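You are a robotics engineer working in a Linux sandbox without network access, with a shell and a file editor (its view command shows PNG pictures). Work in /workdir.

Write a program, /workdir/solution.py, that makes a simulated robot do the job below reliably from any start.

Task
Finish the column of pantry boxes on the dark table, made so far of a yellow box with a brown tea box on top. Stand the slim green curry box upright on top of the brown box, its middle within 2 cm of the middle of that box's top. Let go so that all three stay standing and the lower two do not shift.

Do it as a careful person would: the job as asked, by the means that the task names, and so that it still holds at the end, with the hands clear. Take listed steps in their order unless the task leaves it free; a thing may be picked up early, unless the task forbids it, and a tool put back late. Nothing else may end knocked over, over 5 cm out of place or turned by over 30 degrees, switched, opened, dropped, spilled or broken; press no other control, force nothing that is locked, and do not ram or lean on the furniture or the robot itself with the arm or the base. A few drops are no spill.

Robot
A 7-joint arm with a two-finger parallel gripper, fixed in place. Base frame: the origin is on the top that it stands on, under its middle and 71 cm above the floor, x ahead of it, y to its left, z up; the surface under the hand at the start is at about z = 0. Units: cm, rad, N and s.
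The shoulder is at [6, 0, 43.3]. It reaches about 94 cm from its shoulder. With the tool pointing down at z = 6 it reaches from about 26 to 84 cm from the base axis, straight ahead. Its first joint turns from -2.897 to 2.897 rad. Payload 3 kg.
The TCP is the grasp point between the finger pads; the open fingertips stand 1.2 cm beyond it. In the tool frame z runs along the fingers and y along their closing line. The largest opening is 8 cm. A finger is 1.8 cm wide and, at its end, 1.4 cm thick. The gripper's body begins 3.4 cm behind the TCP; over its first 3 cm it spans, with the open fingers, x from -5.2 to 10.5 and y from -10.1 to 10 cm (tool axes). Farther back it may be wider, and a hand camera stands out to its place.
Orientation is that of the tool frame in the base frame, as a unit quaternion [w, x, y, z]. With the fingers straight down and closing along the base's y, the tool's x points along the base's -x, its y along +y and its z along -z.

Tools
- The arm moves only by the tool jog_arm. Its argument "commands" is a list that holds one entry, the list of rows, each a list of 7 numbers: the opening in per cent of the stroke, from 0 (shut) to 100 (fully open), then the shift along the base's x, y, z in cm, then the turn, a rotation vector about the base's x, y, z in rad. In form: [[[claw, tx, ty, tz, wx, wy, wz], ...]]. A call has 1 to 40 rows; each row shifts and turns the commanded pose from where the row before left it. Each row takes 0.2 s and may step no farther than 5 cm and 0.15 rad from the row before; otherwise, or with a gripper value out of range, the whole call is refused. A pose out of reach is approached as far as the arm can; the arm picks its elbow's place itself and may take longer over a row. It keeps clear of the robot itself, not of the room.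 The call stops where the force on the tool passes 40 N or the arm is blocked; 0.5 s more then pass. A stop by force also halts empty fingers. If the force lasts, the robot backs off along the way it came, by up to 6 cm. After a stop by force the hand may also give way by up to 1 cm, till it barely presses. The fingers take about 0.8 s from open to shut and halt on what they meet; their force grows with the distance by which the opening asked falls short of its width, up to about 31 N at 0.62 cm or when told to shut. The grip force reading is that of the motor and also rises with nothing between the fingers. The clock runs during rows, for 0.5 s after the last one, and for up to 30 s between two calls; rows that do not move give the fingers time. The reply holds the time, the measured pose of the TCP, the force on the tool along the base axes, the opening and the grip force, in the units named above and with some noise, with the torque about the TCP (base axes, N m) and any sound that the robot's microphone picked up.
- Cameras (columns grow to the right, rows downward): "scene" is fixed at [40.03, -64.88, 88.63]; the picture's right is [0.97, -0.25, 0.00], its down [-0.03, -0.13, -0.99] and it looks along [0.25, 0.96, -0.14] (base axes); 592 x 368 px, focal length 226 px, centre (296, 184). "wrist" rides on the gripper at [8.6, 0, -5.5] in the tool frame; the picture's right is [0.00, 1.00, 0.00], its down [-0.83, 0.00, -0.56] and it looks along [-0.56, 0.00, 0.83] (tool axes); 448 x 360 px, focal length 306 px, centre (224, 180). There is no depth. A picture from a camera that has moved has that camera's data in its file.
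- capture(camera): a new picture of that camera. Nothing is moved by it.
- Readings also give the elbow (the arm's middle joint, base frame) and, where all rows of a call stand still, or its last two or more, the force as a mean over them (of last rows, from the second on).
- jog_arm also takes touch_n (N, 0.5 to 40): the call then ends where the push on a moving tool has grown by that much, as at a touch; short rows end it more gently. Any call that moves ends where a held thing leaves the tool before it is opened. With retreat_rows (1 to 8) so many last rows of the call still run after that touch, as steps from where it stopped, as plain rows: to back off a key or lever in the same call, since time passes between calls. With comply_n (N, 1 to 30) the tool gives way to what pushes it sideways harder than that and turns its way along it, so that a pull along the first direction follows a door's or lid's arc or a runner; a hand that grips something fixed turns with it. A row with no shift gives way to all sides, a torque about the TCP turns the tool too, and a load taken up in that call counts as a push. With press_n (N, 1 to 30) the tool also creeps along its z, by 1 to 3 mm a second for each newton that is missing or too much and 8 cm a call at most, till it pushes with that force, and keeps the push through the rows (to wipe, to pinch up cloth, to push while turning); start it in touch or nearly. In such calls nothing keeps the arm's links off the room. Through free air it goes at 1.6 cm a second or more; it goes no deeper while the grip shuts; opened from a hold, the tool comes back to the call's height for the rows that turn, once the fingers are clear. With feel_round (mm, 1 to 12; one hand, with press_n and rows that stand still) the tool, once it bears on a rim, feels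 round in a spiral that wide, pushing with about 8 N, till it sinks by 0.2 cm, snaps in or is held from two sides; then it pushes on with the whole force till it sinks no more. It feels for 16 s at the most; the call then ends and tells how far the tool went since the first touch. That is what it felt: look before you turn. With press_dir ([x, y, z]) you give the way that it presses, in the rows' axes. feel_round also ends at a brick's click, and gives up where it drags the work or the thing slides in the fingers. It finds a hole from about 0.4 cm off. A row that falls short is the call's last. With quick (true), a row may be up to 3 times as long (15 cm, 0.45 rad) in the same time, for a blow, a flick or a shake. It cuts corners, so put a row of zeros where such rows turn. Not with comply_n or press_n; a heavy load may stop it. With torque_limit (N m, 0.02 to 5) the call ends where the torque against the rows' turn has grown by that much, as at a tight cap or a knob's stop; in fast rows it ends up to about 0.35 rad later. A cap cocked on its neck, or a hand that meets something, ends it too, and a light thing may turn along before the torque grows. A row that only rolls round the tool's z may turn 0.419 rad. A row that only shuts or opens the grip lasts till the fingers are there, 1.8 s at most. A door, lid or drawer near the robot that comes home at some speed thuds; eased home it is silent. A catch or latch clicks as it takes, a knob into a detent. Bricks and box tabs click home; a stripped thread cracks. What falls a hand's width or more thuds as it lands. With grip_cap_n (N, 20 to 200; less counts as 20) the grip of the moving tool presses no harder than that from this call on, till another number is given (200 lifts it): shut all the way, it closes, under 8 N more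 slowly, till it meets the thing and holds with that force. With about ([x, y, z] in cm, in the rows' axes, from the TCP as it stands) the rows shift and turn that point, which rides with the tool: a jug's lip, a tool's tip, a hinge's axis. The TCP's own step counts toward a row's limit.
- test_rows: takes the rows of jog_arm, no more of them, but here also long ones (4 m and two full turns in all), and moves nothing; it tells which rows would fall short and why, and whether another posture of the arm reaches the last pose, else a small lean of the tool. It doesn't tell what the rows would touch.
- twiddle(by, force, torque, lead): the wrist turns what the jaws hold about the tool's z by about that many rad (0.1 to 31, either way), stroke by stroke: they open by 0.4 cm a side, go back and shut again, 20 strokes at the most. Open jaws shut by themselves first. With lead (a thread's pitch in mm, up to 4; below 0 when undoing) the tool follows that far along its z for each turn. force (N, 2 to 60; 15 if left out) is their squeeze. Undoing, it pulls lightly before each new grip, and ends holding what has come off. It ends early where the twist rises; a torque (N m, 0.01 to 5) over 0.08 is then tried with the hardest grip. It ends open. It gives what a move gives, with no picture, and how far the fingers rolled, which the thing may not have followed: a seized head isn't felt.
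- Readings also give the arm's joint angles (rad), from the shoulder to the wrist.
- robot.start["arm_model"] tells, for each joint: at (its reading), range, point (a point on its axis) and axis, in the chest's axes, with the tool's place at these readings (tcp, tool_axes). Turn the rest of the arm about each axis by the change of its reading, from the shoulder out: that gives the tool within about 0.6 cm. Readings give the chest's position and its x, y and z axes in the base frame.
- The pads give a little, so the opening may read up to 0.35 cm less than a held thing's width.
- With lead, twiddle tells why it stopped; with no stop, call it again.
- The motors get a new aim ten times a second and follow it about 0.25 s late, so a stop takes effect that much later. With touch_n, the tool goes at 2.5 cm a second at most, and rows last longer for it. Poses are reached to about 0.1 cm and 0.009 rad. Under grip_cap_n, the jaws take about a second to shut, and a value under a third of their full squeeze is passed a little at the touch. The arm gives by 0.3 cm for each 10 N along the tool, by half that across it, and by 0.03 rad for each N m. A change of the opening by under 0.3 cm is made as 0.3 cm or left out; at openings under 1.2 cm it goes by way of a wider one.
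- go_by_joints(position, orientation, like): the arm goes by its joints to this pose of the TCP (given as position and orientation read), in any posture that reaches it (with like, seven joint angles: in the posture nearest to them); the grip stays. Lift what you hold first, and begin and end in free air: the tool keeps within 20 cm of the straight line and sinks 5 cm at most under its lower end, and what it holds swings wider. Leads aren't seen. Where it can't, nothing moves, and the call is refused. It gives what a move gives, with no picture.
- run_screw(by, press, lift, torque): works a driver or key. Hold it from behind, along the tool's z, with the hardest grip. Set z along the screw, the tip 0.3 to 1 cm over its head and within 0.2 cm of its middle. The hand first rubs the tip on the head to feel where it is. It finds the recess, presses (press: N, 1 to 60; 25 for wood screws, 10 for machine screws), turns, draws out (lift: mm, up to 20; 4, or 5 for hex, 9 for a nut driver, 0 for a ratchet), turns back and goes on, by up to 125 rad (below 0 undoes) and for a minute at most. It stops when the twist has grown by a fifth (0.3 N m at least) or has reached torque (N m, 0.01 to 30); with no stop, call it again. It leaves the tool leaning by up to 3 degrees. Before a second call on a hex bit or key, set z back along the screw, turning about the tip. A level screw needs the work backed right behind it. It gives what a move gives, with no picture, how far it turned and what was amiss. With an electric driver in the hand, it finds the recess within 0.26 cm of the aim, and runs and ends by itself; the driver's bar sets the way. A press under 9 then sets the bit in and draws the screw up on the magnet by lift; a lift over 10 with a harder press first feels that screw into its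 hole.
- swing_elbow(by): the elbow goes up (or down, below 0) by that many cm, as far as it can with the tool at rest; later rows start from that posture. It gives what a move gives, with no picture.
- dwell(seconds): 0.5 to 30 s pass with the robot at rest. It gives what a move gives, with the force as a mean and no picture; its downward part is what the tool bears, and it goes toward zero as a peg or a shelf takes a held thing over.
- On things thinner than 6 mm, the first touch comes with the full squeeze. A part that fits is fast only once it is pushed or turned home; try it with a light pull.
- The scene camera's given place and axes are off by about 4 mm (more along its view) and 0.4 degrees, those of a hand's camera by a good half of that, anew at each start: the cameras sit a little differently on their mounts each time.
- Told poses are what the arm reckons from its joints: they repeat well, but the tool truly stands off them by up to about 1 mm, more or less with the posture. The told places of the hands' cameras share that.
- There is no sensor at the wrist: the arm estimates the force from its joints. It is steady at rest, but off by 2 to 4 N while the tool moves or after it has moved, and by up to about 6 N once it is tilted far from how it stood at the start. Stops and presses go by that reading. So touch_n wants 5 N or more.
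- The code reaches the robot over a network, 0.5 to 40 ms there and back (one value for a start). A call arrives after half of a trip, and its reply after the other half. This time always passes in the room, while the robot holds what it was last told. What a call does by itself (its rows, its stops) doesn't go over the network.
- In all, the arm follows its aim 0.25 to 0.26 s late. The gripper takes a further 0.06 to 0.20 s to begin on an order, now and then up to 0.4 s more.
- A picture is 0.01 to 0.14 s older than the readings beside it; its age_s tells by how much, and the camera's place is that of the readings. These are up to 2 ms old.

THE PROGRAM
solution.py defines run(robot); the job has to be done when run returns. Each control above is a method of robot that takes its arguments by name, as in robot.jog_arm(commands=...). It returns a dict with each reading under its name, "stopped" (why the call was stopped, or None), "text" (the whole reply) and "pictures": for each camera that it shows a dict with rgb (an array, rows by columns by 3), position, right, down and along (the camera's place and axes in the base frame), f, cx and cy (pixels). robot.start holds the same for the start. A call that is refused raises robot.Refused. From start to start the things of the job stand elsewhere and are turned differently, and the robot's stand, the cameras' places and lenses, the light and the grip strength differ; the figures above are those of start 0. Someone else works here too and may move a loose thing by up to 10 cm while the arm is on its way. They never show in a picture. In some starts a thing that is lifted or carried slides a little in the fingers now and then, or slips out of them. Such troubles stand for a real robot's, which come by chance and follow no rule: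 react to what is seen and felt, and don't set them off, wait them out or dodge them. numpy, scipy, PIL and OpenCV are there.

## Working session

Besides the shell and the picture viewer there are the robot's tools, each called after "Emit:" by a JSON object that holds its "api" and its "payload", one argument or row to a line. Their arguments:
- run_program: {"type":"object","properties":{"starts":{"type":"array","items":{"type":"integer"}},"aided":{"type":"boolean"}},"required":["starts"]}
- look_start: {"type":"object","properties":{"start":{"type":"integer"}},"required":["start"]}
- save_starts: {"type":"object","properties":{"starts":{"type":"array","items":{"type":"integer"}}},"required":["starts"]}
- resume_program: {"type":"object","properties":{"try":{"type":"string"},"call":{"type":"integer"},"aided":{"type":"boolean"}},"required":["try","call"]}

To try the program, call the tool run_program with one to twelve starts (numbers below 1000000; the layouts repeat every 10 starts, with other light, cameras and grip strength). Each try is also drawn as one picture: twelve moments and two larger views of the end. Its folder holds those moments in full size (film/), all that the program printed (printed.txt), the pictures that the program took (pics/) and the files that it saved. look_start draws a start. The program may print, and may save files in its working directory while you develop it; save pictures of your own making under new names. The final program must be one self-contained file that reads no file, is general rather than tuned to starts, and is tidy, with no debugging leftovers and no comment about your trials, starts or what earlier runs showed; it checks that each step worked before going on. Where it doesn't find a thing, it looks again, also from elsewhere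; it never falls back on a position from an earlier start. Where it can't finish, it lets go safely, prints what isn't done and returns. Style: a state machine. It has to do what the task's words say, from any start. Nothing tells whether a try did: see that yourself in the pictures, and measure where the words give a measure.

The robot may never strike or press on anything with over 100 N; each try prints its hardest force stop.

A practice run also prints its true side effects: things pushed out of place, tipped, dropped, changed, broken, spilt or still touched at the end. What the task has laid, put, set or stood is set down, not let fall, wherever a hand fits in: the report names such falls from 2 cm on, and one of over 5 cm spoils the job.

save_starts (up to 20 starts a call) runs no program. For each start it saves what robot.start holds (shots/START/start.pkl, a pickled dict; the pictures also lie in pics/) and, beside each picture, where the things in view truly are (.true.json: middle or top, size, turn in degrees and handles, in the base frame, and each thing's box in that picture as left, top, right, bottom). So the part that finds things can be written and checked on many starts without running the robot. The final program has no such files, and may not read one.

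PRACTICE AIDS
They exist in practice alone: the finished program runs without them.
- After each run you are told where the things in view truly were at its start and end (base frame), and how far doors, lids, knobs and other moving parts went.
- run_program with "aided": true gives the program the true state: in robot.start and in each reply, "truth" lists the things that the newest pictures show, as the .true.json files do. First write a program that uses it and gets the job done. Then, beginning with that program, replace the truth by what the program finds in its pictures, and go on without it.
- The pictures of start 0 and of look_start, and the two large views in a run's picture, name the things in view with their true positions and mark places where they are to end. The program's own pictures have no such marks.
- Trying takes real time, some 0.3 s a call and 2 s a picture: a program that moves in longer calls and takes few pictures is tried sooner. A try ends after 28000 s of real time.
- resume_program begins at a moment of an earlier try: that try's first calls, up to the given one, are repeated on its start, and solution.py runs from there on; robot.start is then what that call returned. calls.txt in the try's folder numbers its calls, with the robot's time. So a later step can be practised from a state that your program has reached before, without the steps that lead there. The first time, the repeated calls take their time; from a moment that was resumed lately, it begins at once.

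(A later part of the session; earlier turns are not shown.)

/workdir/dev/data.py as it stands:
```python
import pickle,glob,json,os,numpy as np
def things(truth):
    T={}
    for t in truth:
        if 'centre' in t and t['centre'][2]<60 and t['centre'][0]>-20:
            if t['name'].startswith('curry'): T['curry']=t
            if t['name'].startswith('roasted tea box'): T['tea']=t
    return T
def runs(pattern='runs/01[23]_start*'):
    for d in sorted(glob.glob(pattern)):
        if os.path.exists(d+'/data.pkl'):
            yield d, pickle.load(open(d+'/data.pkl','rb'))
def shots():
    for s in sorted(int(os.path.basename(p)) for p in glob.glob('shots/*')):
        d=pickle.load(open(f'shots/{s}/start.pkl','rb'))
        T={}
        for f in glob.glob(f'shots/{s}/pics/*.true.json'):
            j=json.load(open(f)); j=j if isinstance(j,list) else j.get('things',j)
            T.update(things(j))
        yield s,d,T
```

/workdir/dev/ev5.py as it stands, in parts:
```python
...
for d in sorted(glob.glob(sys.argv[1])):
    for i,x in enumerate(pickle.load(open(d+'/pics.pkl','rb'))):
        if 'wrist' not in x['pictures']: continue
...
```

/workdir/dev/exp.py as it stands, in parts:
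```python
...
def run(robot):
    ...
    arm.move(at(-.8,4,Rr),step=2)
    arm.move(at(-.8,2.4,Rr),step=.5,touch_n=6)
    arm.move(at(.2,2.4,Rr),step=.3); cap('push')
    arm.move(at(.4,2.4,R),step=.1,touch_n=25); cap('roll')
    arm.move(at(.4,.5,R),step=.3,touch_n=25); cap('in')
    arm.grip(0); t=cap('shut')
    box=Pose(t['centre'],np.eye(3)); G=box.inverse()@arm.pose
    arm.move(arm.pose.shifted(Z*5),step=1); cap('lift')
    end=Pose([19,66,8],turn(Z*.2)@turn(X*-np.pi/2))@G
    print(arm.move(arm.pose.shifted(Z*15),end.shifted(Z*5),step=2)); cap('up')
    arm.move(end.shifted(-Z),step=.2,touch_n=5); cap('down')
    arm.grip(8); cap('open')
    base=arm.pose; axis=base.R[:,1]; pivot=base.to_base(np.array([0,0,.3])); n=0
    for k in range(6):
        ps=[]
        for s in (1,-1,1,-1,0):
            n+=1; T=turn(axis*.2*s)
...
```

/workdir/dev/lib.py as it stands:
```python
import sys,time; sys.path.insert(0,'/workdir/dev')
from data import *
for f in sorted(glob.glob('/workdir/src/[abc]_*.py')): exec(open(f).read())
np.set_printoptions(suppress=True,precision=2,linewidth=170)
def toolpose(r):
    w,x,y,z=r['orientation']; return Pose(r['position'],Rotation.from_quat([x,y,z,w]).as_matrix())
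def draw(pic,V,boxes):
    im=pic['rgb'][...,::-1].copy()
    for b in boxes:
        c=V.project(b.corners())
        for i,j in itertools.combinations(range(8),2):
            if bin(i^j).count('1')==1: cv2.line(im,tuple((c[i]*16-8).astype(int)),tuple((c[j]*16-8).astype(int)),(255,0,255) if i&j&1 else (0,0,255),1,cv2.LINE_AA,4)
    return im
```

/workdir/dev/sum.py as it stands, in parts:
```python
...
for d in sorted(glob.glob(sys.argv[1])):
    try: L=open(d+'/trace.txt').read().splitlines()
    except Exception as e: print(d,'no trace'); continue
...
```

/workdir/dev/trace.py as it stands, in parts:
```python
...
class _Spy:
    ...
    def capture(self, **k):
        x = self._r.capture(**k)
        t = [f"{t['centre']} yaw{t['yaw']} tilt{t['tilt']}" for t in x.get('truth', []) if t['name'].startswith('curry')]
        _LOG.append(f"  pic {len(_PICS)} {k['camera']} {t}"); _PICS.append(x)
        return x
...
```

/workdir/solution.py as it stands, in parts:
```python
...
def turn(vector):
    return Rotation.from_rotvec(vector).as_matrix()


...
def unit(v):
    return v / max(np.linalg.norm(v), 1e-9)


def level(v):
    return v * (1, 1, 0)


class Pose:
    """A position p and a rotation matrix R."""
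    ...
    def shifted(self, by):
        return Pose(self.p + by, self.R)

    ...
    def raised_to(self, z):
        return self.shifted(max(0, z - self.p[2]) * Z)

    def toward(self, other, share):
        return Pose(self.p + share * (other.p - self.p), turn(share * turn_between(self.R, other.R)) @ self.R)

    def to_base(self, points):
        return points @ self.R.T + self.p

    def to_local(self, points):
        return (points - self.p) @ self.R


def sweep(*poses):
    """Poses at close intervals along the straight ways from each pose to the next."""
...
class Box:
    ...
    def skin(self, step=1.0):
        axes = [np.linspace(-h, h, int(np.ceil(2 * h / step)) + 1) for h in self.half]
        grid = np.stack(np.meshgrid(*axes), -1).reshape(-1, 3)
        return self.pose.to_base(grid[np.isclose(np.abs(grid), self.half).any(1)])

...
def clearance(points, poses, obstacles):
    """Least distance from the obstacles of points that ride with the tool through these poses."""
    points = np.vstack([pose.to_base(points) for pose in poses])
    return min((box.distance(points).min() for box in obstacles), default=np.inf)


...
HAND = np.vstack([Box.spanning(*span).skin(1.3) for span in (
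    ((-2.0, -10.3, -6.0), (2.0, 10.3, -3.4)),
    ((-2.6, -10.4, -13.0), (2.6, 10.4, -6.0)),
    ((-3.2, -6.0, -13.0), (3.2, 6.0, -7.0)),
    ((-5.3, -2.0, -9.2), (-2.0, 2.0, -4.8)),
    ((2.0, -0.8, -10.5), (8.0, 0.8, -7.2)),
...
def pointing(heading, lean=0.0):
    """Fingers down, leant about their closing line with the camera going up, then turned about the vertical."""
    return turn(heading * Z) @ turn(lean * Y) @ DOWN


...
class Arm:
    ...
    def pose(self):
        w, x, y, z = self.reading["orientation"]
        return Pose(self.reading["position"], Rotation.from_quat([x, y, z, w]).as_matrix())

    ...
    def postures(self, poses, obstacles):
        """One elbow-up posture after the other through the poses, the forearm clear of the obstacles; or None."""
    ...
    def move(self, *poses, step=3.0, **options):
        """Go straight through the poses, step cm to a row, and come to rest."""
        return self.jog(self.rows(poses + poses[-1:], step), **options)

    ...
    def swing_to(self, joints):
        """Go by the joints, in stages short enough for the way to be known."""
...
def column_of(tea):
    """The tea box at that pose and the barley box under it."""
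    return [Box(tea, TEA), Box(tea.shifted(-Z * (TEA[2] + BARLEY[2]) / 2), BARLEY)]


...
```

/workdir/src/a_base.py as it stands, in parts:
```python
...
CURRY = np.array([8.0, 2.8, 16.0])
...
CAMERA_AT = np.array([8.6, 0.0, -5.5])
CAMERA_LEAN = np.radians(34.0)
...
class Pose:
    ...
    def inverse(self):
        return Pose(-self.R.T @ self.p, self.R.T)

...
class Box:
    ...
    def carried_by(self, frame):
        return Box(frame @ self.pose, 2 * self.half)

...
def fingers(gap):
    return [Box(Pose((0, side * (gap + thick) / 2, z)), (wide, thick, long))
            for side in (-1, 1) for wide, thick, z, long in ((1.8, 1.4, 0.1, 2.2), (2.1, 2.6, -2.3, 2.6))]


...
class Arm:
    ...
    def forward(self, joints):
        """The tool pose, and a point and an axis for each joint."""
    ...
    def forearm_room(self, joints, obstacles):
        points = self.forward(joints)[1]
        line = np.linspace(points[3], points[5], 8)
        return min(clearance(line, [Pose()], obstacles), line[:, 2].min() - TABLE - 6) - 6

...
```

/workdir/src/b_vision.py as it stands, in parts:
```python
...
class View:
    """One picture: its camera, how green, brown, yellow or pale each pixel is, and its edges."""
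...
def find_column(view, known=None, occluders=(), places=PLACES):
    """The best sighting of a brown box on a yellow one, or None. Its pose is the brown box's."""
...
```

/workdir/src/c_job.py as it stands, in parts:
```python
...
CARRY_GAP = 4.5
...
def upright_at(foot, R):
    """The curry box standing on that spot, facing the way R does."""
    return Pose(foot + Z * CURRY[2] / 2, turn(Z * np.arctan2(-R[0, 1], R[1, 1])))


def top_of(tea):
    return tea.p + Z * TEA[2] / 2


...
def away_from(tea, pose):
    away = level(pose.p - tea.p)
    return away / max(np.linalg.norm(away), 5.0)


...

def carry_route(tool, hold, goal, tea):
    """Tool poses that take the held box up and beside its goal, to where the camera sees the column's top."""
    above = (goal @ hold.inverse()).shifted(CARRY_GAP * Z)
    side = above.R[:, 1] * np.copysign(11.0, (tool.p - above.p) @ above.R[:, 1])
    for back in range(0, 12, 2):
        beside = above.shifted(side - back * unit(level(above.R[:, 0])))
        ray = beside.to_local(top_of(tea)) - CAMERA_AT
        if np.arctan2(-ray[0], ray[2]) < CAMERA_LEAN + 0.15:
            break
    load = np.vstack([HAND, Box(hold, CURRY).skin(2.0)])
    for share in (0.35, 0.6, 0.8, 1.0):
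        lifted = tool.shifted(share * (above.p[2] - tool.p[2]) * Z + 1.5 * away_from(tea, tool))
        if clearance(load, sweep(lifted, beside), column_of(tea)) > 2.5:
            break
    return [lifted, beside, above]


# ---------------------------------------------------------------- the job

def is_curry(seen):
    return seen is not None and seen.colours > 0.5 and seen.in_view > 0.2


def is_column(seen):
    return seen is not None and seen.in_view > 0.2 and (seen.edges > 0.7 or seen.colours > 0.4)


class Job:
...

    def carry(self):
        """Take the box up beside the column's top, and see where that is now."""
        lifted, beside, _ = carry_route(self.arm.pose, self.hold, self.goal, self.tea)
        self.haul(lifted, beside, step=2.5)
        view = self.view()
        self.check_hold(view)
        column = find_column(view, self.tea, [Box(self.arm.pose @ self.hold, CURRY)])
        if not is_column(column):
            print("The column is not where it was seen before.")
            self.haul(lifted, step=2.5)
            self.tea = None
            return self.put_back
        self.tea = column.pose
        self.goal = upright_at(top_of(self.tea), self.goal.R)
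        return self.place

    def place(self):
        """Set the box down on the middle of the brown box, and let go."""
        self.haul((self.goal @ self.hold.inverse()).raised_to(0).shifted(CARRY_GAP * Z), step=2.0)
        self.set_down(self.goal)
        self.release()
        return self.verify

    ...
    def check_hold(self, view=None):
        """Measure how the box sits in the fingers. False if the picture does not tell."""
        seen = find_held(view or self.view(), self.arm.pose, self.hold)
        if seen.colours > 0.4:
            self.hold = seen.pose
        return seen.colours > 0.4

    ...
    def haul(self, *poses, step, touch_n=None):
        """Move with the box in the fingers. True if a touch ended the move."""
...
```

```bash
cd /workdir && sed -i 's/t=cap(.start.); b=np.array(t\[.centre.\])/b=np.array([21.8,78.4,1.4])/; s/ch=arm.postures.*$/arm.grip(8); arm.move(Pose(c+[0,0,12],R))/; s/end=Pose(\[19,66,8\],turn(Z\*.2)/end=Pose([16,50,8],turn(Z*.5)/' dev/exp.py && cat src/[ab]_*.py dev/exp.py > solution.py
```

```text
(no output)
```

Emit:
{"api": "resume_program", "payload": {
  "try": "015_start8",
  "call": 14,
  "aided": true
}}

```text
start 8: the program ran to its end; ended at 90 s after 37 calls; force stops 0; side effects: curry tipped; curry is still touched; picture: runs/026_start8/film.png
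truly, at the start (base frame, cm): curry roux box middle [21.8, 68.7, 8.0], turned 180.0 degrees; roasted tea box middle [30.0, 50.0, 21.0], turned 180.0 degrees
truly, at the end (base frame, cm): curry roux box middle [20.8, 65.2, 17.7], turned -173.0 degrees; roasted tea box middle [30.0, 50.0, 21.0], turned 180.0 degrees; barley tea box middle [30.0, 50.0, 7.5], turned 180.0 degrees; folded dumpling skin middle [7.5, 65.0, 0.4], turned 90.0 degrees; dumpling press middle [6.8, 77.0, 0.9], turned 90.0 degrees; rice ball mould middle [1.8, 53.0, 2.0], turned 90.0 degrees; dumpling press leaf middle [1.4, 77.0, 1.1], turned to -0.0 degrees (shut 0.0, open 180.0); rice ball plunger middle [6.7, 43.1, 2.5], turned 90.0 degrees; soy sauce dish middle [-7.0, 64.0, 0.9], turned 90.0 degrees; matcha bowl middle [3.0, 92.0, 3.6], turned 90.0 degrees; bamboo tea whisk middle [6.0, 102.0, 5.2], turned 90.0 degrees
truly, parts that move: dumpling press leaf turns from 0 (shut) to 180 (open) degrees: -0 at the start, -0 to -0 on the way, -0 at the end
push [21.83 72.31  4.24] 8.0 [0.2, -0.2, -0.6] False ([21.9, 78.4, 1.4], -179.0, 90)
roll [22.13 72.34  4.23] 7.97 [-3.1, -1.1, 9.7] False ([22.1, 78.5, 1.4], -179.0, 90)
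in [22.32 72.33  3.22] 8.0 [0.7, 0.8, 0.3] True ([22.3, 78.6, 1.5], -180.0, 91)
shut [22.28 72.32  3.26] 7.97 [-0.5, 0.0, 2.4] False ([22.3, 78.6, 1.5], 180.0, 91)
lift [22.24 72.28  8.25] 7.97 [1.3, 0.4, 0.2] False ([22.3, 78.5, 6.5], 180.0, 91)
False
up [20.15 66.05 22.14] 7.97 [0.8, 1.2, -0.2] False ([19.8, 70.9, 17.8], -172.0, 118)
down [20.05 65.92 22.06] 7.97 [2.5, 0.8, -2.9] False ([19.8, 70.7, 17.6], -172.0, 118)
open [20.05 65.93 21.99] 8.0 [0.7, 1.8, -1.8] False ([20.8, 64.7, 13.8], -173.0, 175)
out [20.05 65.89 22.21] 8.0 [1.6, 0.9, -2.0] False ([20.9, 64.8, 14.0], -173.0, 174)
out [20.07 65.86 22.91] 8.0 [1.0, 1.4, -1.3] False ([20.8, 64.9, 14.6], -173.0, 173)
out [20.03 65.97 23.24] 8.0 [1.2, -0.5, -1.9] False ([20.7, 65.8, 14.9], -173.0, 168)
out [20.05 65.9  24.28] 8.0 [1.5, 1.8, -3.2] False ([20.8, 65.0, 16.0], -173.0, 172)
out [20.07 65.86 24.77] 8.0 [1.2, 1.1, -2.9] False ([20.8, 65.1, 16.4], -173.0, 172)
out [20.03 65.91 25.72] 8.0 [0.4, 0.6, -2.0] False ([20.8, 65.2, 17.4], -173.0, 172)
end [20.06 65.9  26.02] 8.0 [0.5, 0.3, -0.2] False ([20.8, 65.2, 17.7], -173.0, 172)
```

View /workdir/runs/026_start8/film.png

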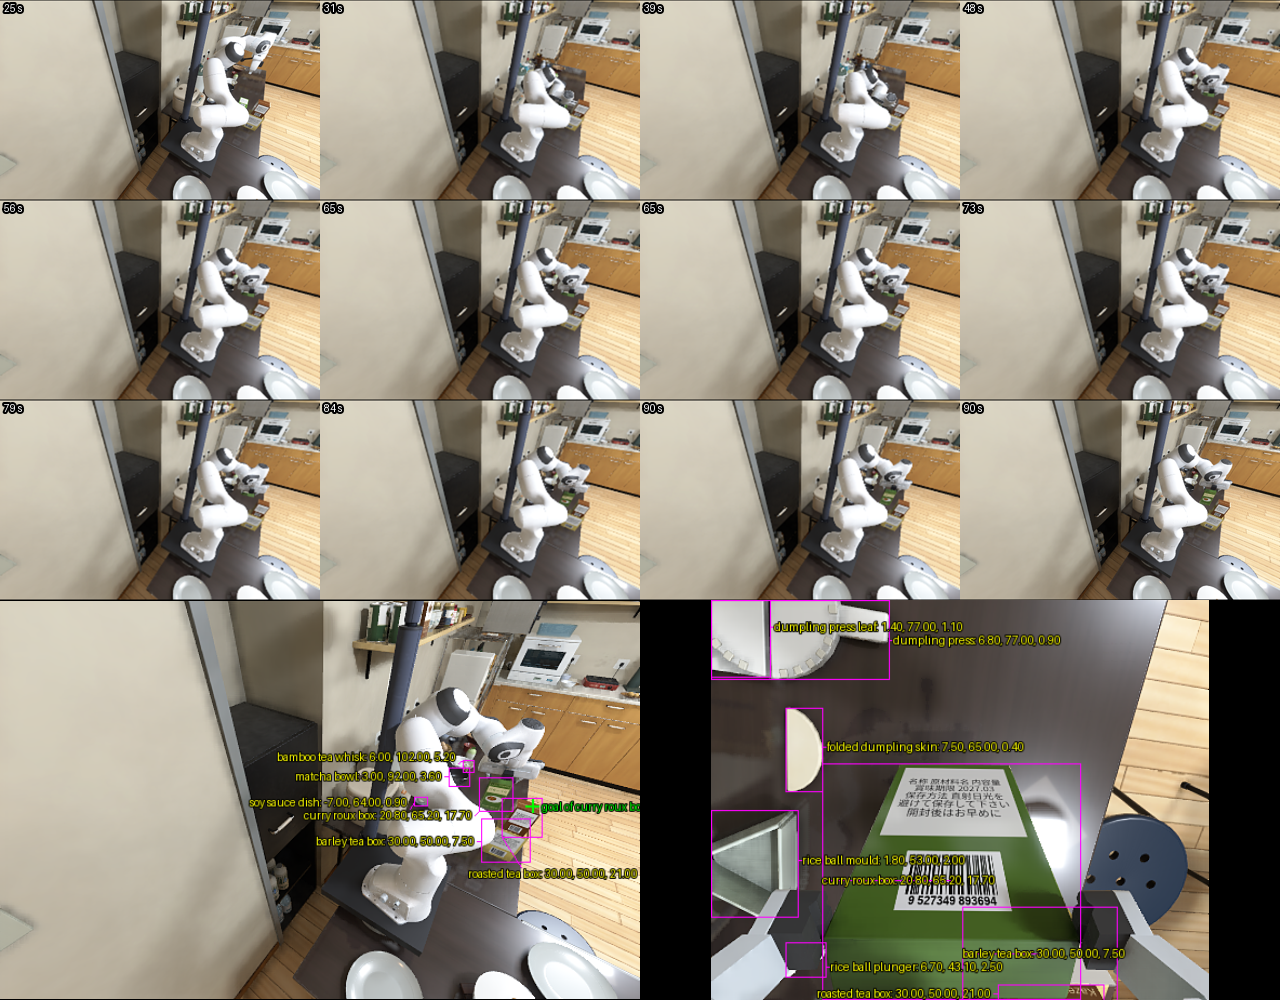

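```bash
cd /workdir && python - <<'E'
import pickle,numpy as np,cv2
L=pickle.load(open('runs/026_start8/data.pkl','rb'))
for n,x,r in L[5:10]: print(n,r['joint angles'],r['text'][-330:].replace('\n',' | '))
ims=[L[i][1]['pictures']['wrist']['rgb'][...,::-1] for i in (3,7,13)]
cv2.imwrite('pics/tmp.png',np.hstack(ims))
E
```

```text
up [-0.826, -1.031, 2.033, 1.815, 1.278, 0.86, 2.075] 2.075] | elbow: [-8.21, 26.31, 56.39] | out of reach, approached as far as the arm can: row 15 (row 15: the arm would meet the robot's body; short by 0.7 cm and 0.052 rad) | joints allow a turn about the tool's z of: [0.0, -6.109] | chest position: [-0.0, 0.02, 43.3] | chest axes: [[1.0, 0.0, 0.0], [0.0, 1.0, -0.0001], [0.0, 0.0001, 1.0]]
down [-0.812, -1.054, 2.012, 1.815, 1.286, 0.883, 2.079] 8, -2.9] | moment: [-0.14, 0.19, 0.11] | finger_gap: 7.97 | finger_force: 35.3 | joint angles: [-0.812, -1.054, 2.012, 1.815, 1.286, 0.883, 2.079] | elbow: [-8.71, 26.29, 55.79] | joints allow a turn about the tool's z of: [0.0, -6.109] | chest position: [-0.0, 0.02, 43.3] | chest axes: [[1.0, 0.0, 0.0], [0.0, 1.0, -0.0001], [0.0, 0.0001, 1.0]]
open [-0.813, -1.056, 2.012, 1.813, 1.288, 0.883, 2.077] [1.5, 1.42, -2.16] | moment: [-0.14, 0.12, -0.06] | finger_gap: 8.0 | finger_force: 0.1 | joint angles: [-0.813, -1.056, 2.012, 1.813, 1.288, 0.883, 2.077] | elbow: [-8.7, 26.41, 55.8] | joints allow a turn about the tool's z of: [0.0, -6.109] | chest position: [-0.0, 0.02, 43.3] | chest axes: [[1.0, 0.0, 0.0], [0.0, 1.0, 0.0], [0.0, 0.0, 1.0]]
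out [-0.81, -1.049, 2.014, 1.82, 1.292, 0.873, 2.072] 92, 0.873, 2.072] | elbow: [-8.7, 26.2, 56.02] | out of reach, approached as far as the arm can: row 6 (row 6: the arm would meet the robot's body; short by 0.0 cm and 0.105 rad) | joints allow a turn about the tool's z of: [0.0, -6.109] | chest position: [-0.0, 0.02, 43.3] | chest axes: [[1.0, 0.0, 0.0], [0.0, 1.0, 0.0], [0.0, 0.0, 1.0]]
out [-0.803, -1.044, 1.997, 1.822, 1.29, 0.894, 2.073] , 0.894, 2.073] | elbow: [-8.78, 26.09, 56.21] | out of reach, approached as far as the arm can: row 5 (row 5: the arm would meet the robot's body; short by 0.0 cm and 0.087 rad) | joints allow a turn about the tool's z of: [0.0, -6.109] | chest position: [-0.0, 0.02, 43.3] | chest axes: [[1.0, 0.0, 0.0], [0.0, 1.0, 0.0], [0.0, 0.0, 1.0]]
```

View /workdir/pics/tmp.png

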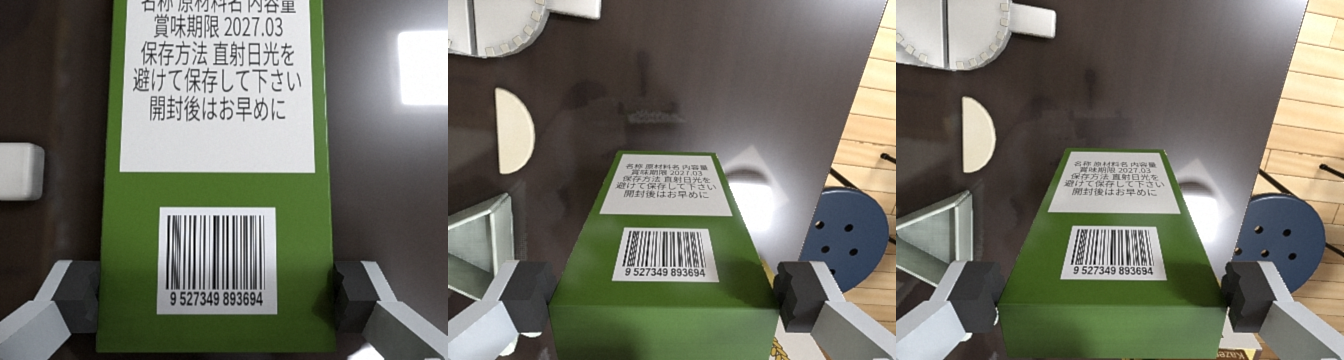

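```bash
cd /workdir && sed -i 's/arm.grip(8); arm.move(Pose(c+\[0,0,12\],R))/arm.grip(8); arm.move(arm.pose.raised_to(55)); ch=arm.postures([lookout(b,50,0,.5),at(-1,40,Rr)],[]); print(ch,arm.swing_to(ch[0]),arm.swing_to(ch[1]))/; s/end=Pose(\[16,50,8\],turn(Z\*.5)/end=Pose([21,72,8],turn(Z*0)/' dev/exp.py && cat src/[ab]_*.py dev/exp.py > solution.py; grep -n "ch=" dev/exp.py
```

```text
17:    arm.grip(8); arm.move(arm.pose.raised_to(55)); ch=arm.postures([lookout(b,50,0,.5),at(-1,40,Rr)],[]); print(ch,arm.swing_to(ch[0]),arm.swing_to(ch[1]))
```

Emit:
{"api": "resume_program", "payload": {
  "try": "015_start8",
  "call": 14,
  "aided": true
}}

```text
start 8: the program crashed; ended at 28 s after 2 calls; force stops 0; side effects: curry tipped; picture: runs/027_start8/film.png
truly, at the start (base frame, cm): curry roux box middle [21.8, 68.7, 8.0], turned 180.0 degrees; roasted tea box middle [30.0, 50.0, 21.0], turned 180.0 degrees
truly, at the end (base frame, cm): curry roux box middle [21.8, 78.4, 1.4], turned 180.0 degrees; roasted tea box middle [30.0, 50.0, 21.0], turned 180.0 degrees
Traceback (most recent call last):
  File "solution.py", line 552, in run
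    arm.grip(8); arm.move(arm.pose.raised_to(55)); ch=arm.postures([lookout(b,50,0,.5),at(-1,40,Rr)],[]); print(ch,arm.swing_to(ch[0]),arm.swing_to(ch[1]))
                                                                                                                                ~~^^^
TypeError: 'NoneType' object is not subscriptable
```

```bash
cd /workdir && sed -i 's/ch=arm.postures(\[lookout(b,50,0,.5),at(-1,40,Rr)\],\[\])/ch=arm.postures([lookout(b,50,0,.5)],[])+arm.postures([at(-1,40,Rr)],[])/' dev/exp.py && cat src/[ab]_*.py dev/exp.py > solution.py
```

```text
(no output)
```

Emit:
{"api": "resume_program", "payload": {
  "try": "015_start8",
  "call": 14,
  "aided": true
}}

```text
start 8: the program ran to its end; ended at 103 s after 42 calls; force stops 0; side effects: curry tipped; picture: runs/028_start8/film.png
truly, at the start (base frame, cm): curry roux box middle [21.8, 68.7, 8.0], turned 180.0 degrees; roasted tea box middle [30.0, 50.0, 21.0], turned 180.0 degrees
truly, at the end (base frame, cm): curry roux box middle [19.2, 78.8, 1.4], turned 172.0 degrees; roasted tea box middle [33.9, 49.7, 21.0], turned 172.0 degrees; barley tea box middle [33.9, 49.7, 7.5], turned 173.0 degrees; rice ball mould middle [1.8, 53.0, 2.0], turned 90.0 degrees; rice ball plunger middle [6.7, 43.1, 2.5], turned 90.0 degrees; matcha bowl middle [3.0, 92.0, 3.6], turned 90.0 degrees
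truly, parts that move: dumpling press leaf turns from 0 (shut) to 180 (open) degrees: -0 at the start, -0 to -0 on the way, -0 at the end
[array([1.54, 0.96, 0.02, 0.7 , 0.08, 1.49, 1.55]), array([ 1.24,  0.36,  0.15,  1.9 ,  0.13,  0.19, -3.5 ])] False True
push [20.51 73.38  7.7 ] 7.97 [-1.6, 0.5, 2.6] True ([21.8, 78.4, 1.4], 180.0, 90)
roll [22.16 72.48  4.27] 8.0 [-3.1, -0.6, 11.2] False ([21.8, 78.4, 1.4], -180.0, 90)
in [22.09 72.5   4.16] 8.0 [-0.8, -3.0, 5.4] True ([21.6, 78.3, 1.4], 180.0, 90)
shut [22.35 72.54  4.32] 0.0 [1.4, -2.1, 7.2] False ([19.2, 78.9, 1.4], 172.0, 90)
lift [22.22 72.53  9.03] 0.0 [0.6, 0.0, -0.6] False ([19.2, 78.8, 1.4], 172.0, 90)
False
up [23.36 73.8  21.32] 0.0 [2.1, 1.8, 0.6] False ([19.2, 78.8, 1.4], 172.0, 90)
down [22.14 67.31 17.42] 0.0 [2.4, 2.3, -0.3] False ([19.2, 78.8, 1.4], 172.0, 90)
open [22.14 67.31 17.41] 8.0 [2.5, 2.2, -0.2] False ([19.2, 78.8, 1.4], 172.0, 90)
out [22.17 67.47 17.51] 8.0 [1.4, 1.7, 2.3] False ([19.2, 78.8, 1.4], 172.0, 90)
out [21.96 67.05 18.35] 8.0 [1.7, 1.7, 0.8] False ([19.2, 78.8, 1.4], 172.0, 90)
out [22.15 67.18 19.05] 8.0 [2.3, 0.1, 2.4] False ([19.2, 78.8, 1.4], 172.0, 90)
out [22.12 67.2  19.77] 8.0 [1.8, 0.2, 0.5] False ([19.2, 78.8, 1.4], 172.0, 90)
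out [22.07 67.06 20.37] 8.0 [0.9, 1.2, 0.8] False ([19.2, 78.8, 1.4], 172.0, 90)
out [22.06 67.19 21.13] 8.0 [1.7, -0.1, 0.5] False ([19.2, 78.8, 1.4], 172.0, 90)
end [22.02 66.93 27.36] 8.0 [1.2, 2.9, 0.6] False ([19.2, 78.8, 1.4], 172.0, 90)
```

```bash
cd /workdir && cat > dev/exp.py <<'E'

import pickle
def run(robot):
    np.set_printoptions(suppress=True,precision=2,linewidth=150)
    arm = Arm(robot); log=[]; col=column_of(Pose((30,50,21)))
    def cap(n,c='wrist'):
        x=robot.capture(camera=c); log.append((n,x,arm.reading))
        t=[t for t in x['truth'] if 'curry' in t['name']]
        print(n,arm.pose.p,arm.gap,arm.reading['wrist_force'],bool(arm.reading['stopped']),t and (t[0]['centre'],t[0]['yaw'],t[0]['tilt']))
        return t and t[0]
    def twist_out(rise,n_strokes,amp):
        base=arm.pose; axis=base.R[:,1]; pivot=base.to_base(np.array([0,0,.5])); ps=[]
        for n in range(1,n_strokes+1):
            T=turn(axis*amp*(-1)**n*(n<n_strokes))
            ps.append(Pose(pivot+T@(base.p-pivot)+Z*rise*n/n_strokes,T@base.R))
        return arm.move(*ps,step=3.5)
    t=cap('start')
    for k,lean in enumerate((-.25,-.12,0.0)):
        b=np.array(t['centre']); yaw=np.radians(t['yaw']-180); yaw=(yaw+np.pi)%(2*np.pi)-np.pi
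        B=Pose(level(b),turn(Z*yaw))
        R=pointing(np.pi/2,lean); Rr=turn(Y*.08)@R
        tipA=np.array([.9*np.sign(R[2,0]*-1),4*np.sign(R[0,1]),1.2])
        def at(x,z,R): return B@Pose(np.array([4-x,5.5,z])-R@tipA,R)
        assert clearance(HAND,[at(-1,z,Rr) for z in (1,5,10,20,30)],col)>1
        if k==0:
            ch=arm.postures([at(-1,40,Rr),at(-1,1,Rr)],col); print(ch); assert arm.swing_to(ch[0])
        assert arm.move(at(-.8,4,Rr),step=2.5)
        arm.move(at(-.8,2.45,Rr),step=.5,touch_n=8)
        arm.move(at(.15,2.45,Rr),step=.3)
        arm.move(at(.3,2.45,R),step=.1,touch_n=25); cap('roll')
        arm.move(at(.3,.6,R),step=.3,touch_n=25); cap('in')
        twist_out(1.5,8,.14); cap('out')
        twist_out(1.5,8,.14); cap('out')
        arm.move(arm.pose.shifted(Z*4)); t=cap('end')
        if t['centre'][2]>1.6: break
    pickle.dump(log,open('data.pkl','wb'))
E
cat src/[ab]_*.py dev/exp.py > solution.py
```

```text
(no output)
```

Emit:
{"api": "resume_program", "payload": {
  "try": "023_start218",
  "call": 25,
  "aided": true
}}

```text
start 218: the program crashed; ended at 37 s after 1 calls; force stops 0; side effects: curry tipped; picture: runs/029_start218/film.png
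truly, at the start (base frame, cm): curry roux box middle [21.8, 68.7, 8.0], turned 180.0 degrees; roasted tea box middle [30.0, 50.0, 21.0], turned 180.0 degrees
truly, at the end (base frame, cm): curry roux box middle [29.9, 66.5, 1.4], turned -180.0 degrees; roasted tea box middle [30.0, 50.0, 21.0], turned 180.0 degrees
start [34.82 59.44 56.45] 7.97 [1.1, -0.7, 0.9] False ([29.9, 66.5, 1.4], -180.0, 90)
None
Traceback (most recent call last):
  File "solution.py", line 561, in run
    ch=arm.postures([at(-1,40,Rr),at(-1,1,Rr)],col); print(ch); assert arm.swing_to(ch[0])
                                                                                    ~~^^^
TypeError: 'NoneType' object is not subscriptable
```

```bash
cd /workdir && cat >> dev/lib.py <<'E'
class Fake:
    def __init__(s,start): s.start=start
def fake_arm(s=0): return Arm(Fake(pickle.load(open(f'/workdir/shots/{s}/start.pkl','rb'))))
E
python - <<'E'
exec(open('dev/lib.py').read())
arm=fake_arm(8); col=column_of(Pose((30,50,21)))
for lean in (-.3,-.12,0):
  for y in (72,68,64):
    for z in (40,30,2):
        P=Pose((30,y,z),pointing(np.pi/2,lean)); ch=arm.postures([P],[])
        print(lean,y,z,ch and (ch[0],round(arm.forearm_room(ch[0],col),1), arm.forward(ch[0])[1][[3,5]].ravel()))
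E
```

```text
-0.3 72 40 (array([ 1.21,  0.54,  0.02,  1.47,  0.12,  0.85, -0.4 ]), np.float64(24.8), array([13.96, 21.93, 66.17, 26.51, 58.07, 57.35]))
-0.3 72 30 (array([ 1.21,  0.65,  0.03,  1.55,  0.13,  0.66, -0.43]), np.float64(15.1), array([14.81, 24.24, 63.36, 26.33, 58.22, 47.4 ]))
-0.3 72 2 (array([ 1.2 ,  1.24,  0.06,  1.28,  0.14,  0.34, -0.48]), np.float64(-3.9), array([17.32, 30.55, 45.83, 25.89, 58.39, 19.49]))
-0.3 68 40 (array([ 1.19,  0.42,  0.02,  1.66,  0.13,  0.79, -0.44]), np.float64(24.4), array([13.31, 19.  , 68.85, 26.27, 54.26, 57.41]))
-0.3 68 30 (array([ 1.19,  0.54,  0.03,  1.74,  0.15,  0.59, -0.47]), np.float64(14.5), array([14.42, 21.82, 66.11, 26.  , 54.36, 47.44]))
-0.3 68 2 (array([ 1.17,  1.14,  0.08,  1.5 ,  0.17,  0.23, -0.54]), np.float64(-4.2), array([18.07, 29.81, 49.07, 25.46, 54.64, 19.56]))
-0.3 64 40 (array([ 1.17,  0.3 ,  0.03,  1.83,  0.15,  0.73, -0.47]), np.float64(24.5), array([12.56, 16.06, 70.98, 25.97, 50.4 , 57.46]))
-0.3 64 30 (array([ 1.17,  0.44,  0.04,  1.9 ,  0.18,  0.53, -0.52]), np.float64(14.5), array([13.95, 19.41, 68.35, 25.65, 50.57, 47.51]))
-0.3 64 2 (array([ 1.12,  1.06,  0.1 ,  1.68,  0.2 ,  0.13, -0.61]), np.float64(-4.7), array([18.9 , 28.86, 51.57, 24.97, 50.92, 19.65]))
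-0.12 72 40 (array([ 1.23,  0.65,  0.01,  1.23,  0.03,  1.15, -0.34]), np.float64(27.3), array([14.46, 24.29, 63.45, 27.05, 61.28, 59.55]))
-0.12 72 30 (array([ 1.23,  0.73,  0.01,  1.35,  0.04,  0.94, -0.35]), np.float64(18.0), array([14.98, 25.79, 61.24, 26.98, 61.3 , 49.56]))
-0.12 72 2 (array([ 1.23,  1.29,  0.02,  1.11,  0.04,  0.63, -0.36]), np.float64(-3.5), array([16.71, 30.86, 44.18, 26.85, 61.32, 21.57]))
-0.12 68 40 (array([ 1.21,  0.5 ,  0.01,  1.47,  0.04,  1.06, -0.36]), np.float64(26.8), array([13.79, 21.07, 67.02, 26.85, 57.34, 59.56]))
-0.12 68 30 (array([ 1.21,  0.6 ,  0.02,  1.57,  0.04,  0.85, -0.37]), np.float64(17.0), array([14.59, 23.22, 64.62, 26.79, 57.38, 49.57]))
-0.12 68 2 (array([ 1.21,  1.16,  0.02,  1.37,  0.05,  0.5 , -0.39]), np.float64(-4.9), array([17.21, 30.28, 48.33, 26.63, 57.44, 21.58]))
-0.12 64 40 (array([ 1.19,  0.38,  0.02,  1.66,  0.04,  0.99, -0.39]), np.float64(26.6), array([13.08, 17.99, 69.64, 26.65, 53.44, 59.57]))
-0.12 64 30 (array([ 1.19,  0.49,  0.02,  1.76,  0.05,  0.78, -0.4 ]), np.float64(16.6), array([14.14, 20.68, 67.25, 26.57, 53.47, 49.58]))
-0.12 64 2 (array([ 1.19,  1.07,  0.03,  1.58,  0.06,  0.39, -0.42]), np.float64(-5.4), array([17.68, 29.44, 51.34, 26.37, 53.55, 21.59]))
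0 72 40 (array([ 1.24,  0.76,  0.01,  1.02, -0.01,  1.36, -0.32]), np.float64(27.7), array([14.85, 26.3 , 60.55, 27.21, 63.57, 60.68]))
0 72 30 (array([ 1.24,  0.82,  0.01,  1.18, -0.01,  1.15, -0.32]), np.float64(19.5), array([15.16, 27.17, 58.97, 27.23, 63.61, 50.69]))
0 72 2 (array([ 1.25,  1.36,  0.01,  0.92, -0.01,  0.85, -0.32]), np.float64(-3.3), array([16.38, 30.94, 41.69, 27.21, 63.57, 22.71]))
0 68 40 (array([ 1.22,  0.58,  0.01,  1.32, -0.01,  1.24, -0.34]), np.float64(28.3), array([14.17, 22.82, 65.21, 27.08, 59.63, 60.68]))
0 68 30 (array([ 1.22,  0.67,  0.01,  1.44, -0.01,  1.04, -0.34]), np.float64(18.6), array([14.78, 24.5 , 63.05, 27.1 , 59.68, 50.7 ]))
0 68 2 (array([ 1.23,  1.2 ,  0.01,  1.25, -0.01,  0.69, -0.34]), np.float64(-3.4), array([16.9 , 30.58, 47.01, 27.1 , 59.68, 22.7 ]))
0 64 40 (array([ 1.2 ,  0.44,  0.01,  1.53, -0.01,  1.16, -0.36]), np.float64(27.8), array([13.48, 19.64, 68.31, 26.93, 55.74, 60.69]))
0 64 30 (array([ 1.2 ,  0.54,  0.01,  1.64, -0.01,  0.96, -0.35]), np.float64(17.8), array([14.34, 21.85, 66.11, 26.93, 55.7 , 50.68]))
0 64 2 (array([ 1.21,  1.09,  0.01,  1.48, -0.01,  0.57, -0.35]), np.float64(-5.3), array([17.29, 29.77, 50.63, 26.92, 55.65, 22.71]))
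```

```bash
cd /workdir && cat > dev/ev6.py <<'E'
exec(open('/workdir/dev/lib.py').read())
ims=[]
for d in sorted(glob.glob('runs/02[123]_start*')):
    L=open(d+'/trace.txt').read().splitlines(); P=pickle.load(open(d+'/pics.pkl','rb'))
    idx=[i for i,l in enumerate(L) if l.startswith('place')]
    if not idx: continue
    l=L[idx[-1]+1]
    if not l.startswith('  pic'): continue
    x=P[int(l.split()[1])]; tool=toolpose(x); pic=x['pictures']['wrist']
    V=View(pic,[f.carried_by(tool) for f in fingers(x['finger_gap'])])
    s=int(d.split('start')[1]); true=Pose((25 if s%10 in (0,5,7) else 30,50,21))
    h=L[idx[-1]+2].replace('[',' ').replace(']',' ').split()
    hold=Pose([float(a) for a in h[1:4]],turn(np.radians([float(a) for a in h[5:8]])))
    c=find_column(V,true.shifted(np.array([.4,-.4,0])),[Box(tool@hold,CURRY)])
    print(s,c.pose.p-true.p,np.degrees(Rotation.from_matrix(c.pose.R).as_rotvec()[2]).round(),np.array(c[1:]))
    ims.append(draw(pic,V,column_of(c.pose)))
cv2.imwrite('pics/tmp.png',np.hstack(ims[:3]))
E
python dev/ev6.py
```

```text
Traceback (most recent call last):
  File "/workdir/dev/ev6.py", line 9, in <module>
    x=P[int(l.split()[1])]; tool=toolpose(x); pic=x['pictures']['wrist']
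                                 ~~~~~~~~^^^
  File "<string>", line 6, in toolpose
KeyError: 'orientation'
```

View /workdir/pics/tmp.png

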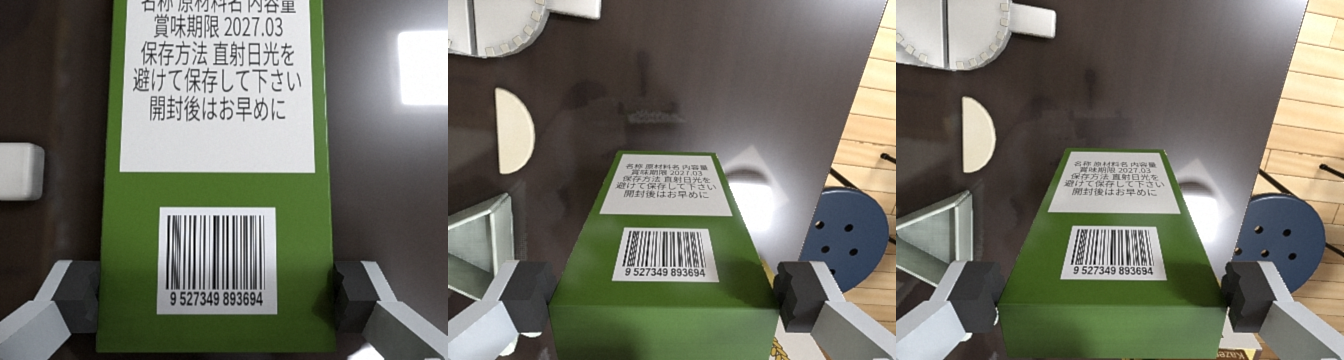

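```bash
cd /workdir && cat >> dev/lib.py <<'E'
def tool_from(pic):
    cam=Pose(pic['position'],np.transpose([pic[k] for k in ('right','down','along')]))
    c,s=np.cos(CAMERA_LEAN),np.sin(CAMERA_LEAN)
    return cam@Pose(CAMERA_AT,np.transpose([[0,1,0],[-c,0,-s],[-s,0,c]])).inverse()
E
sed -i "s/tool=toolpose(x); pic=x\['pictures'\]\['wrist'\]/pic=x['pictures']['wrist']; tool=tool_from(pic)/; s/x\['finger_gap'\]/2.8/" dev/ev6.py; python dev/ev6.py
```

```text
200 [ 0.1  -0.08  0.  ] -0.0 [0.6  0.63 0.4 ]
201 [0.04 0.3  0.  ] 0.0 [0.48 0.65 0.32]
202 [ 0.21 -0.04  0.  ] -0.0 [0.58 0.63 0.39]
207 [-0.97  2.1   0.  ] -177.0 [-0.25  0.38  0.  ]
16 [-0.06 -0.11  0.  ] 0.0 [0.53 0.62 0.39]
203 [0.01 0.   0.  ] -0.0 [0.56 0.61 0.32]
204 [ 0.37 -0.21  0.  ] -0.0 [0.55 0.62 0.4 ]
205 [0.36 0.08 0.  ] 0.0 [0.66 0.6  0.41]
206 [0.02 0.25 0.  ] 0.0 [0.63 0.63 0.41]
208 [ 0.29 -0.06  0.  ] -0.0 [0.56 0.63 0.4 ]
209 [0.14 0.04 0.  ] 0.0 [0.68 0.61 0.41]
210 [-0.1  -0.05  0.  ] 0.0 [0.59 0.63 0.41]
24 [0.03 0.08 0.  ] 0.0 [0.58 0.58 0.39]
74 [-0.15  0.15  0.  ] -1.0 [0.67 0.64 0.41]
90 [0.19 0.24 0.  ] -0.0 [0.63 0.63 0.39]
95 [-0.06 -0.01  0.  ] -0.0 [0.6  0.64 0.4 ]
212 [0.04 0.05 0.  ] -0.0 [0.61 0.65 0.42]
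213 [ 0.22 -0.08  0.  ] -0.0 [0.35 0.57 0.22]
214 [ 0.01 -0.08  0.  ] 1.0 [0.65 0.6  0.42]
215 [-0.13  0.2   0.  ] -0.0 [0.59 0.63 0.42]
217 [-0.47 -3.36  0.  ] -179.0 [-1.    0.41  0.03]
219 [0.11 0.11 0.  ] 0.0 [0.65 0.6  0.4 ]
222 [-0.03 -0.12  0.  ] 1.0 [0.58 0.62 0.41]
```

View /workdir/pics/tmp.png

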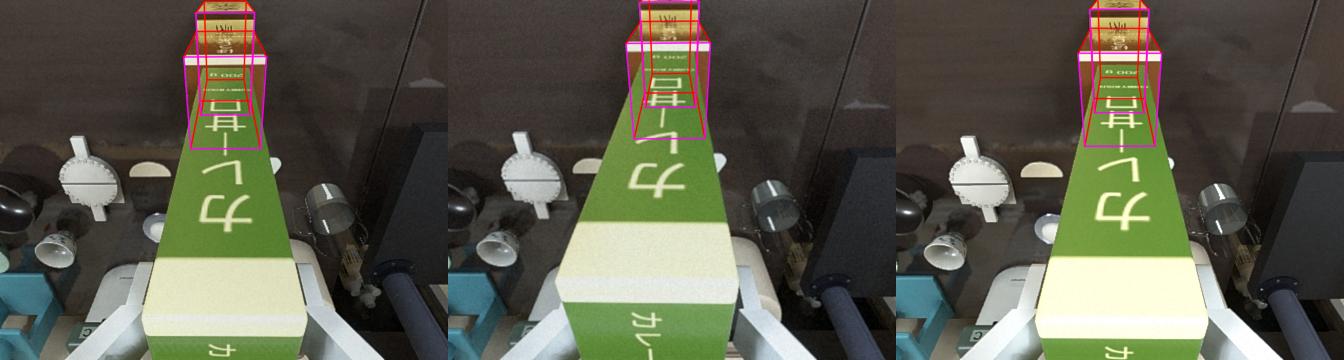

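```bash
cd /workdir && python - <<'E'
s=open('src/c_job.py').read()
a=s.index('def carry_route'); b=s.index('# ---------------------------------------------------------------- the job')
s=s[:a]+'''def carry_route(tool, hold, goal, tea):
    """Tool poses that take the held box up and over its goal, by the shortest way that is clear of the column."""
    above, load = (goal @ hold.inverse()).shifted(CARRY_GAP * Z), np.vstack([HAND, Box(hold, CURRY).skin(2.0)])
    start = tool.shifted(1.5 * away_from(tea, tool))
    for up, over in ((0.2, 0.5), (0.2, 0.3), (0.4, 0.3), (0.4, 0.1), (0.7, 0.1), (1.0, 0.0)):
        route = [start.shifted(up * (above.p[2] - tool.p[2]) * Z), start.toward(above, over).raised_to(above.p[2]), above]
        if clearance(load, sweep(*route), column_of(tea)) > 2.0:
            break
    return route


def beside_column(above, origin, tea):
    """A tool pose level with the one above the column, from which the held box does not hide the column's top."""
    side = above.R[:, 1] * np.copysign(9.0, (origin.p - above.p) @ above.R[:, 1])
    for back in range(0, 12, 2):
        beside = above.shifted(side - back * unit(level(above.R[:, 0])))
        ray = beside.to_local(top_of(tea)) - CAMERA_AT
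        if np.arctan2(-ray[0], ray[2]) < CAMERA_LEAN + 0.15:
            break
    return beside


'''+s[b:]
a=s.index('    def carry(self):'); b=s.index('    def place(self):')
s=s[:a]+'''    def carry(self):
        """Take the box over the column, and see where the column's top is now."""
        route = carry_route(self.arm.pose, self.hold, self.goal, self.tea)
        for way in (route, [beside_column(route[-1], self.curry, self.tea)]):
            self.haul(*way, step=2.0)
            view = self.view()
            self.check_hold(view)
            column = find_column(view, self.tea, [Box(self.arm.pose @ self.hold, CURRY)])
            if is_column(column):
                self.tea = column.pose
                self.goal = upright_at(top_of(self.tea), self.goal.R)
                return self.place
        print("The column is not where it was seen before.")
        self.haul(route[1], route[0], step=2.0)
        self.tea = None
        return self.put_back

'''+s[b:]
s=s.replace("(self.goal @ self.hold.inverse()).raised_to(0).shifted(CARRY_GAP * Z), step=2.0)","(self.goal @ self.hold.inverse()).shifted(CARRY_GAP * Z), step=2.0)")
open('src/c_job.py','w').write(s)
E
cat dev/plan.py; cat src/[abc]_*.py dev/trace.py > solution.py
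```

```text
exec(open('dev/lib.py').read())
import types
for s,d,T in shots():
    if s>9: break
    j=Job(types.SimpleNamespace(start=d)); j.tea=Pose(T['tea']['centre']); j.curry=Pose(T['curry']['centre'])
    t0=time.time(); g,goal,q=j.plan(); tool=j.curry@g.on_box
    print(s,g.on_box.p,g.on_box.R[:,0],g.opening,'room',round(clearance(HAND,[tool],column_of(j.tea)),2),q,[p.p for p in carry_route(tool,g.on_box.inverse(),goal,j.tea)],round(time.time()-t0,1))
```

```bash
cd /workdir && python dev/plan.py | cut -c1-20,75-250
```

```text
0 [0.  0.  5.2] [ 1.  1.03 -1.66] [array([11.03, 66.34, 19.5 ]), array([18.01, 58.17, 44.7 ]), array([25. , 50. , 44.7])] 2.6
1 [-1.   0.   5.2] [    0.94 -1.83] [array([19.69, 57.59, 25.8 ]), array([20.62, 56.83, 44.7 ]), array([29. , 50. , 44.7])] 2.7
2 [0.  0.  5.2] [ 1.  1.34 -1.83] [array([25.87, 76.38, 19.5 ]), array([27.93, 63.19, 44.7 ]), array([30. , 50. , 44.7])] 2.2
3 [-1.   0.   5.2] [.01  1.01 -1.81] [array([20.86, 63.54, 19.5 ]), array([24.93, 56.77, 44.7 ]), array([29. , 50. , 44.7])] 2.3
4 [0.  0.  5.2] [ 1.  1.03 -1.77] [array([18.62, 65.71, 19.5 ]), array([24.31, 57.86, 44.7 ]), array([30. , 50. , 44.7])] 2.1
5 [0.  0.  5.2] [ 1. 1.08 -1.75] [array([18.08, 68.61, 19.5 ]), array([21.54, 59.3 , 44.7 ]), array([25. , 50. , 44.7])] 2.2
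6 [0.  0.  5.2] [ 1.  0.98 -1.77] [array([17.73, 61.95, 19.5 ]), array([23.86, 55.97, 44.7 ]), array([30. , 50. , 44.7])] 2.3
7 [2.8 0.  6.7] [-0.6 1.89 0.93] [array([28.71, 62.94, 27.3 ]), array([28.44, 59.06, 46.2 ]), array([27.8, 50. , 46.2])] 2.0
8 [0.  0.  5.2] [ 1.  1.12 -1.79] [array([21.2 , 70.07, 19.5 ]), array([25.6 , 60.04, 44.7 ]), array([30. , 50. , 44.7])] 2.5
9 [0.  0.  5.2] [ 1. 1.17 -1.92] [array([31.19, 69.5 , 19.5 ]), array([30.6 , 59.75, 44.7 ]), array([30. , 50. , 44.7])] 2.3
```

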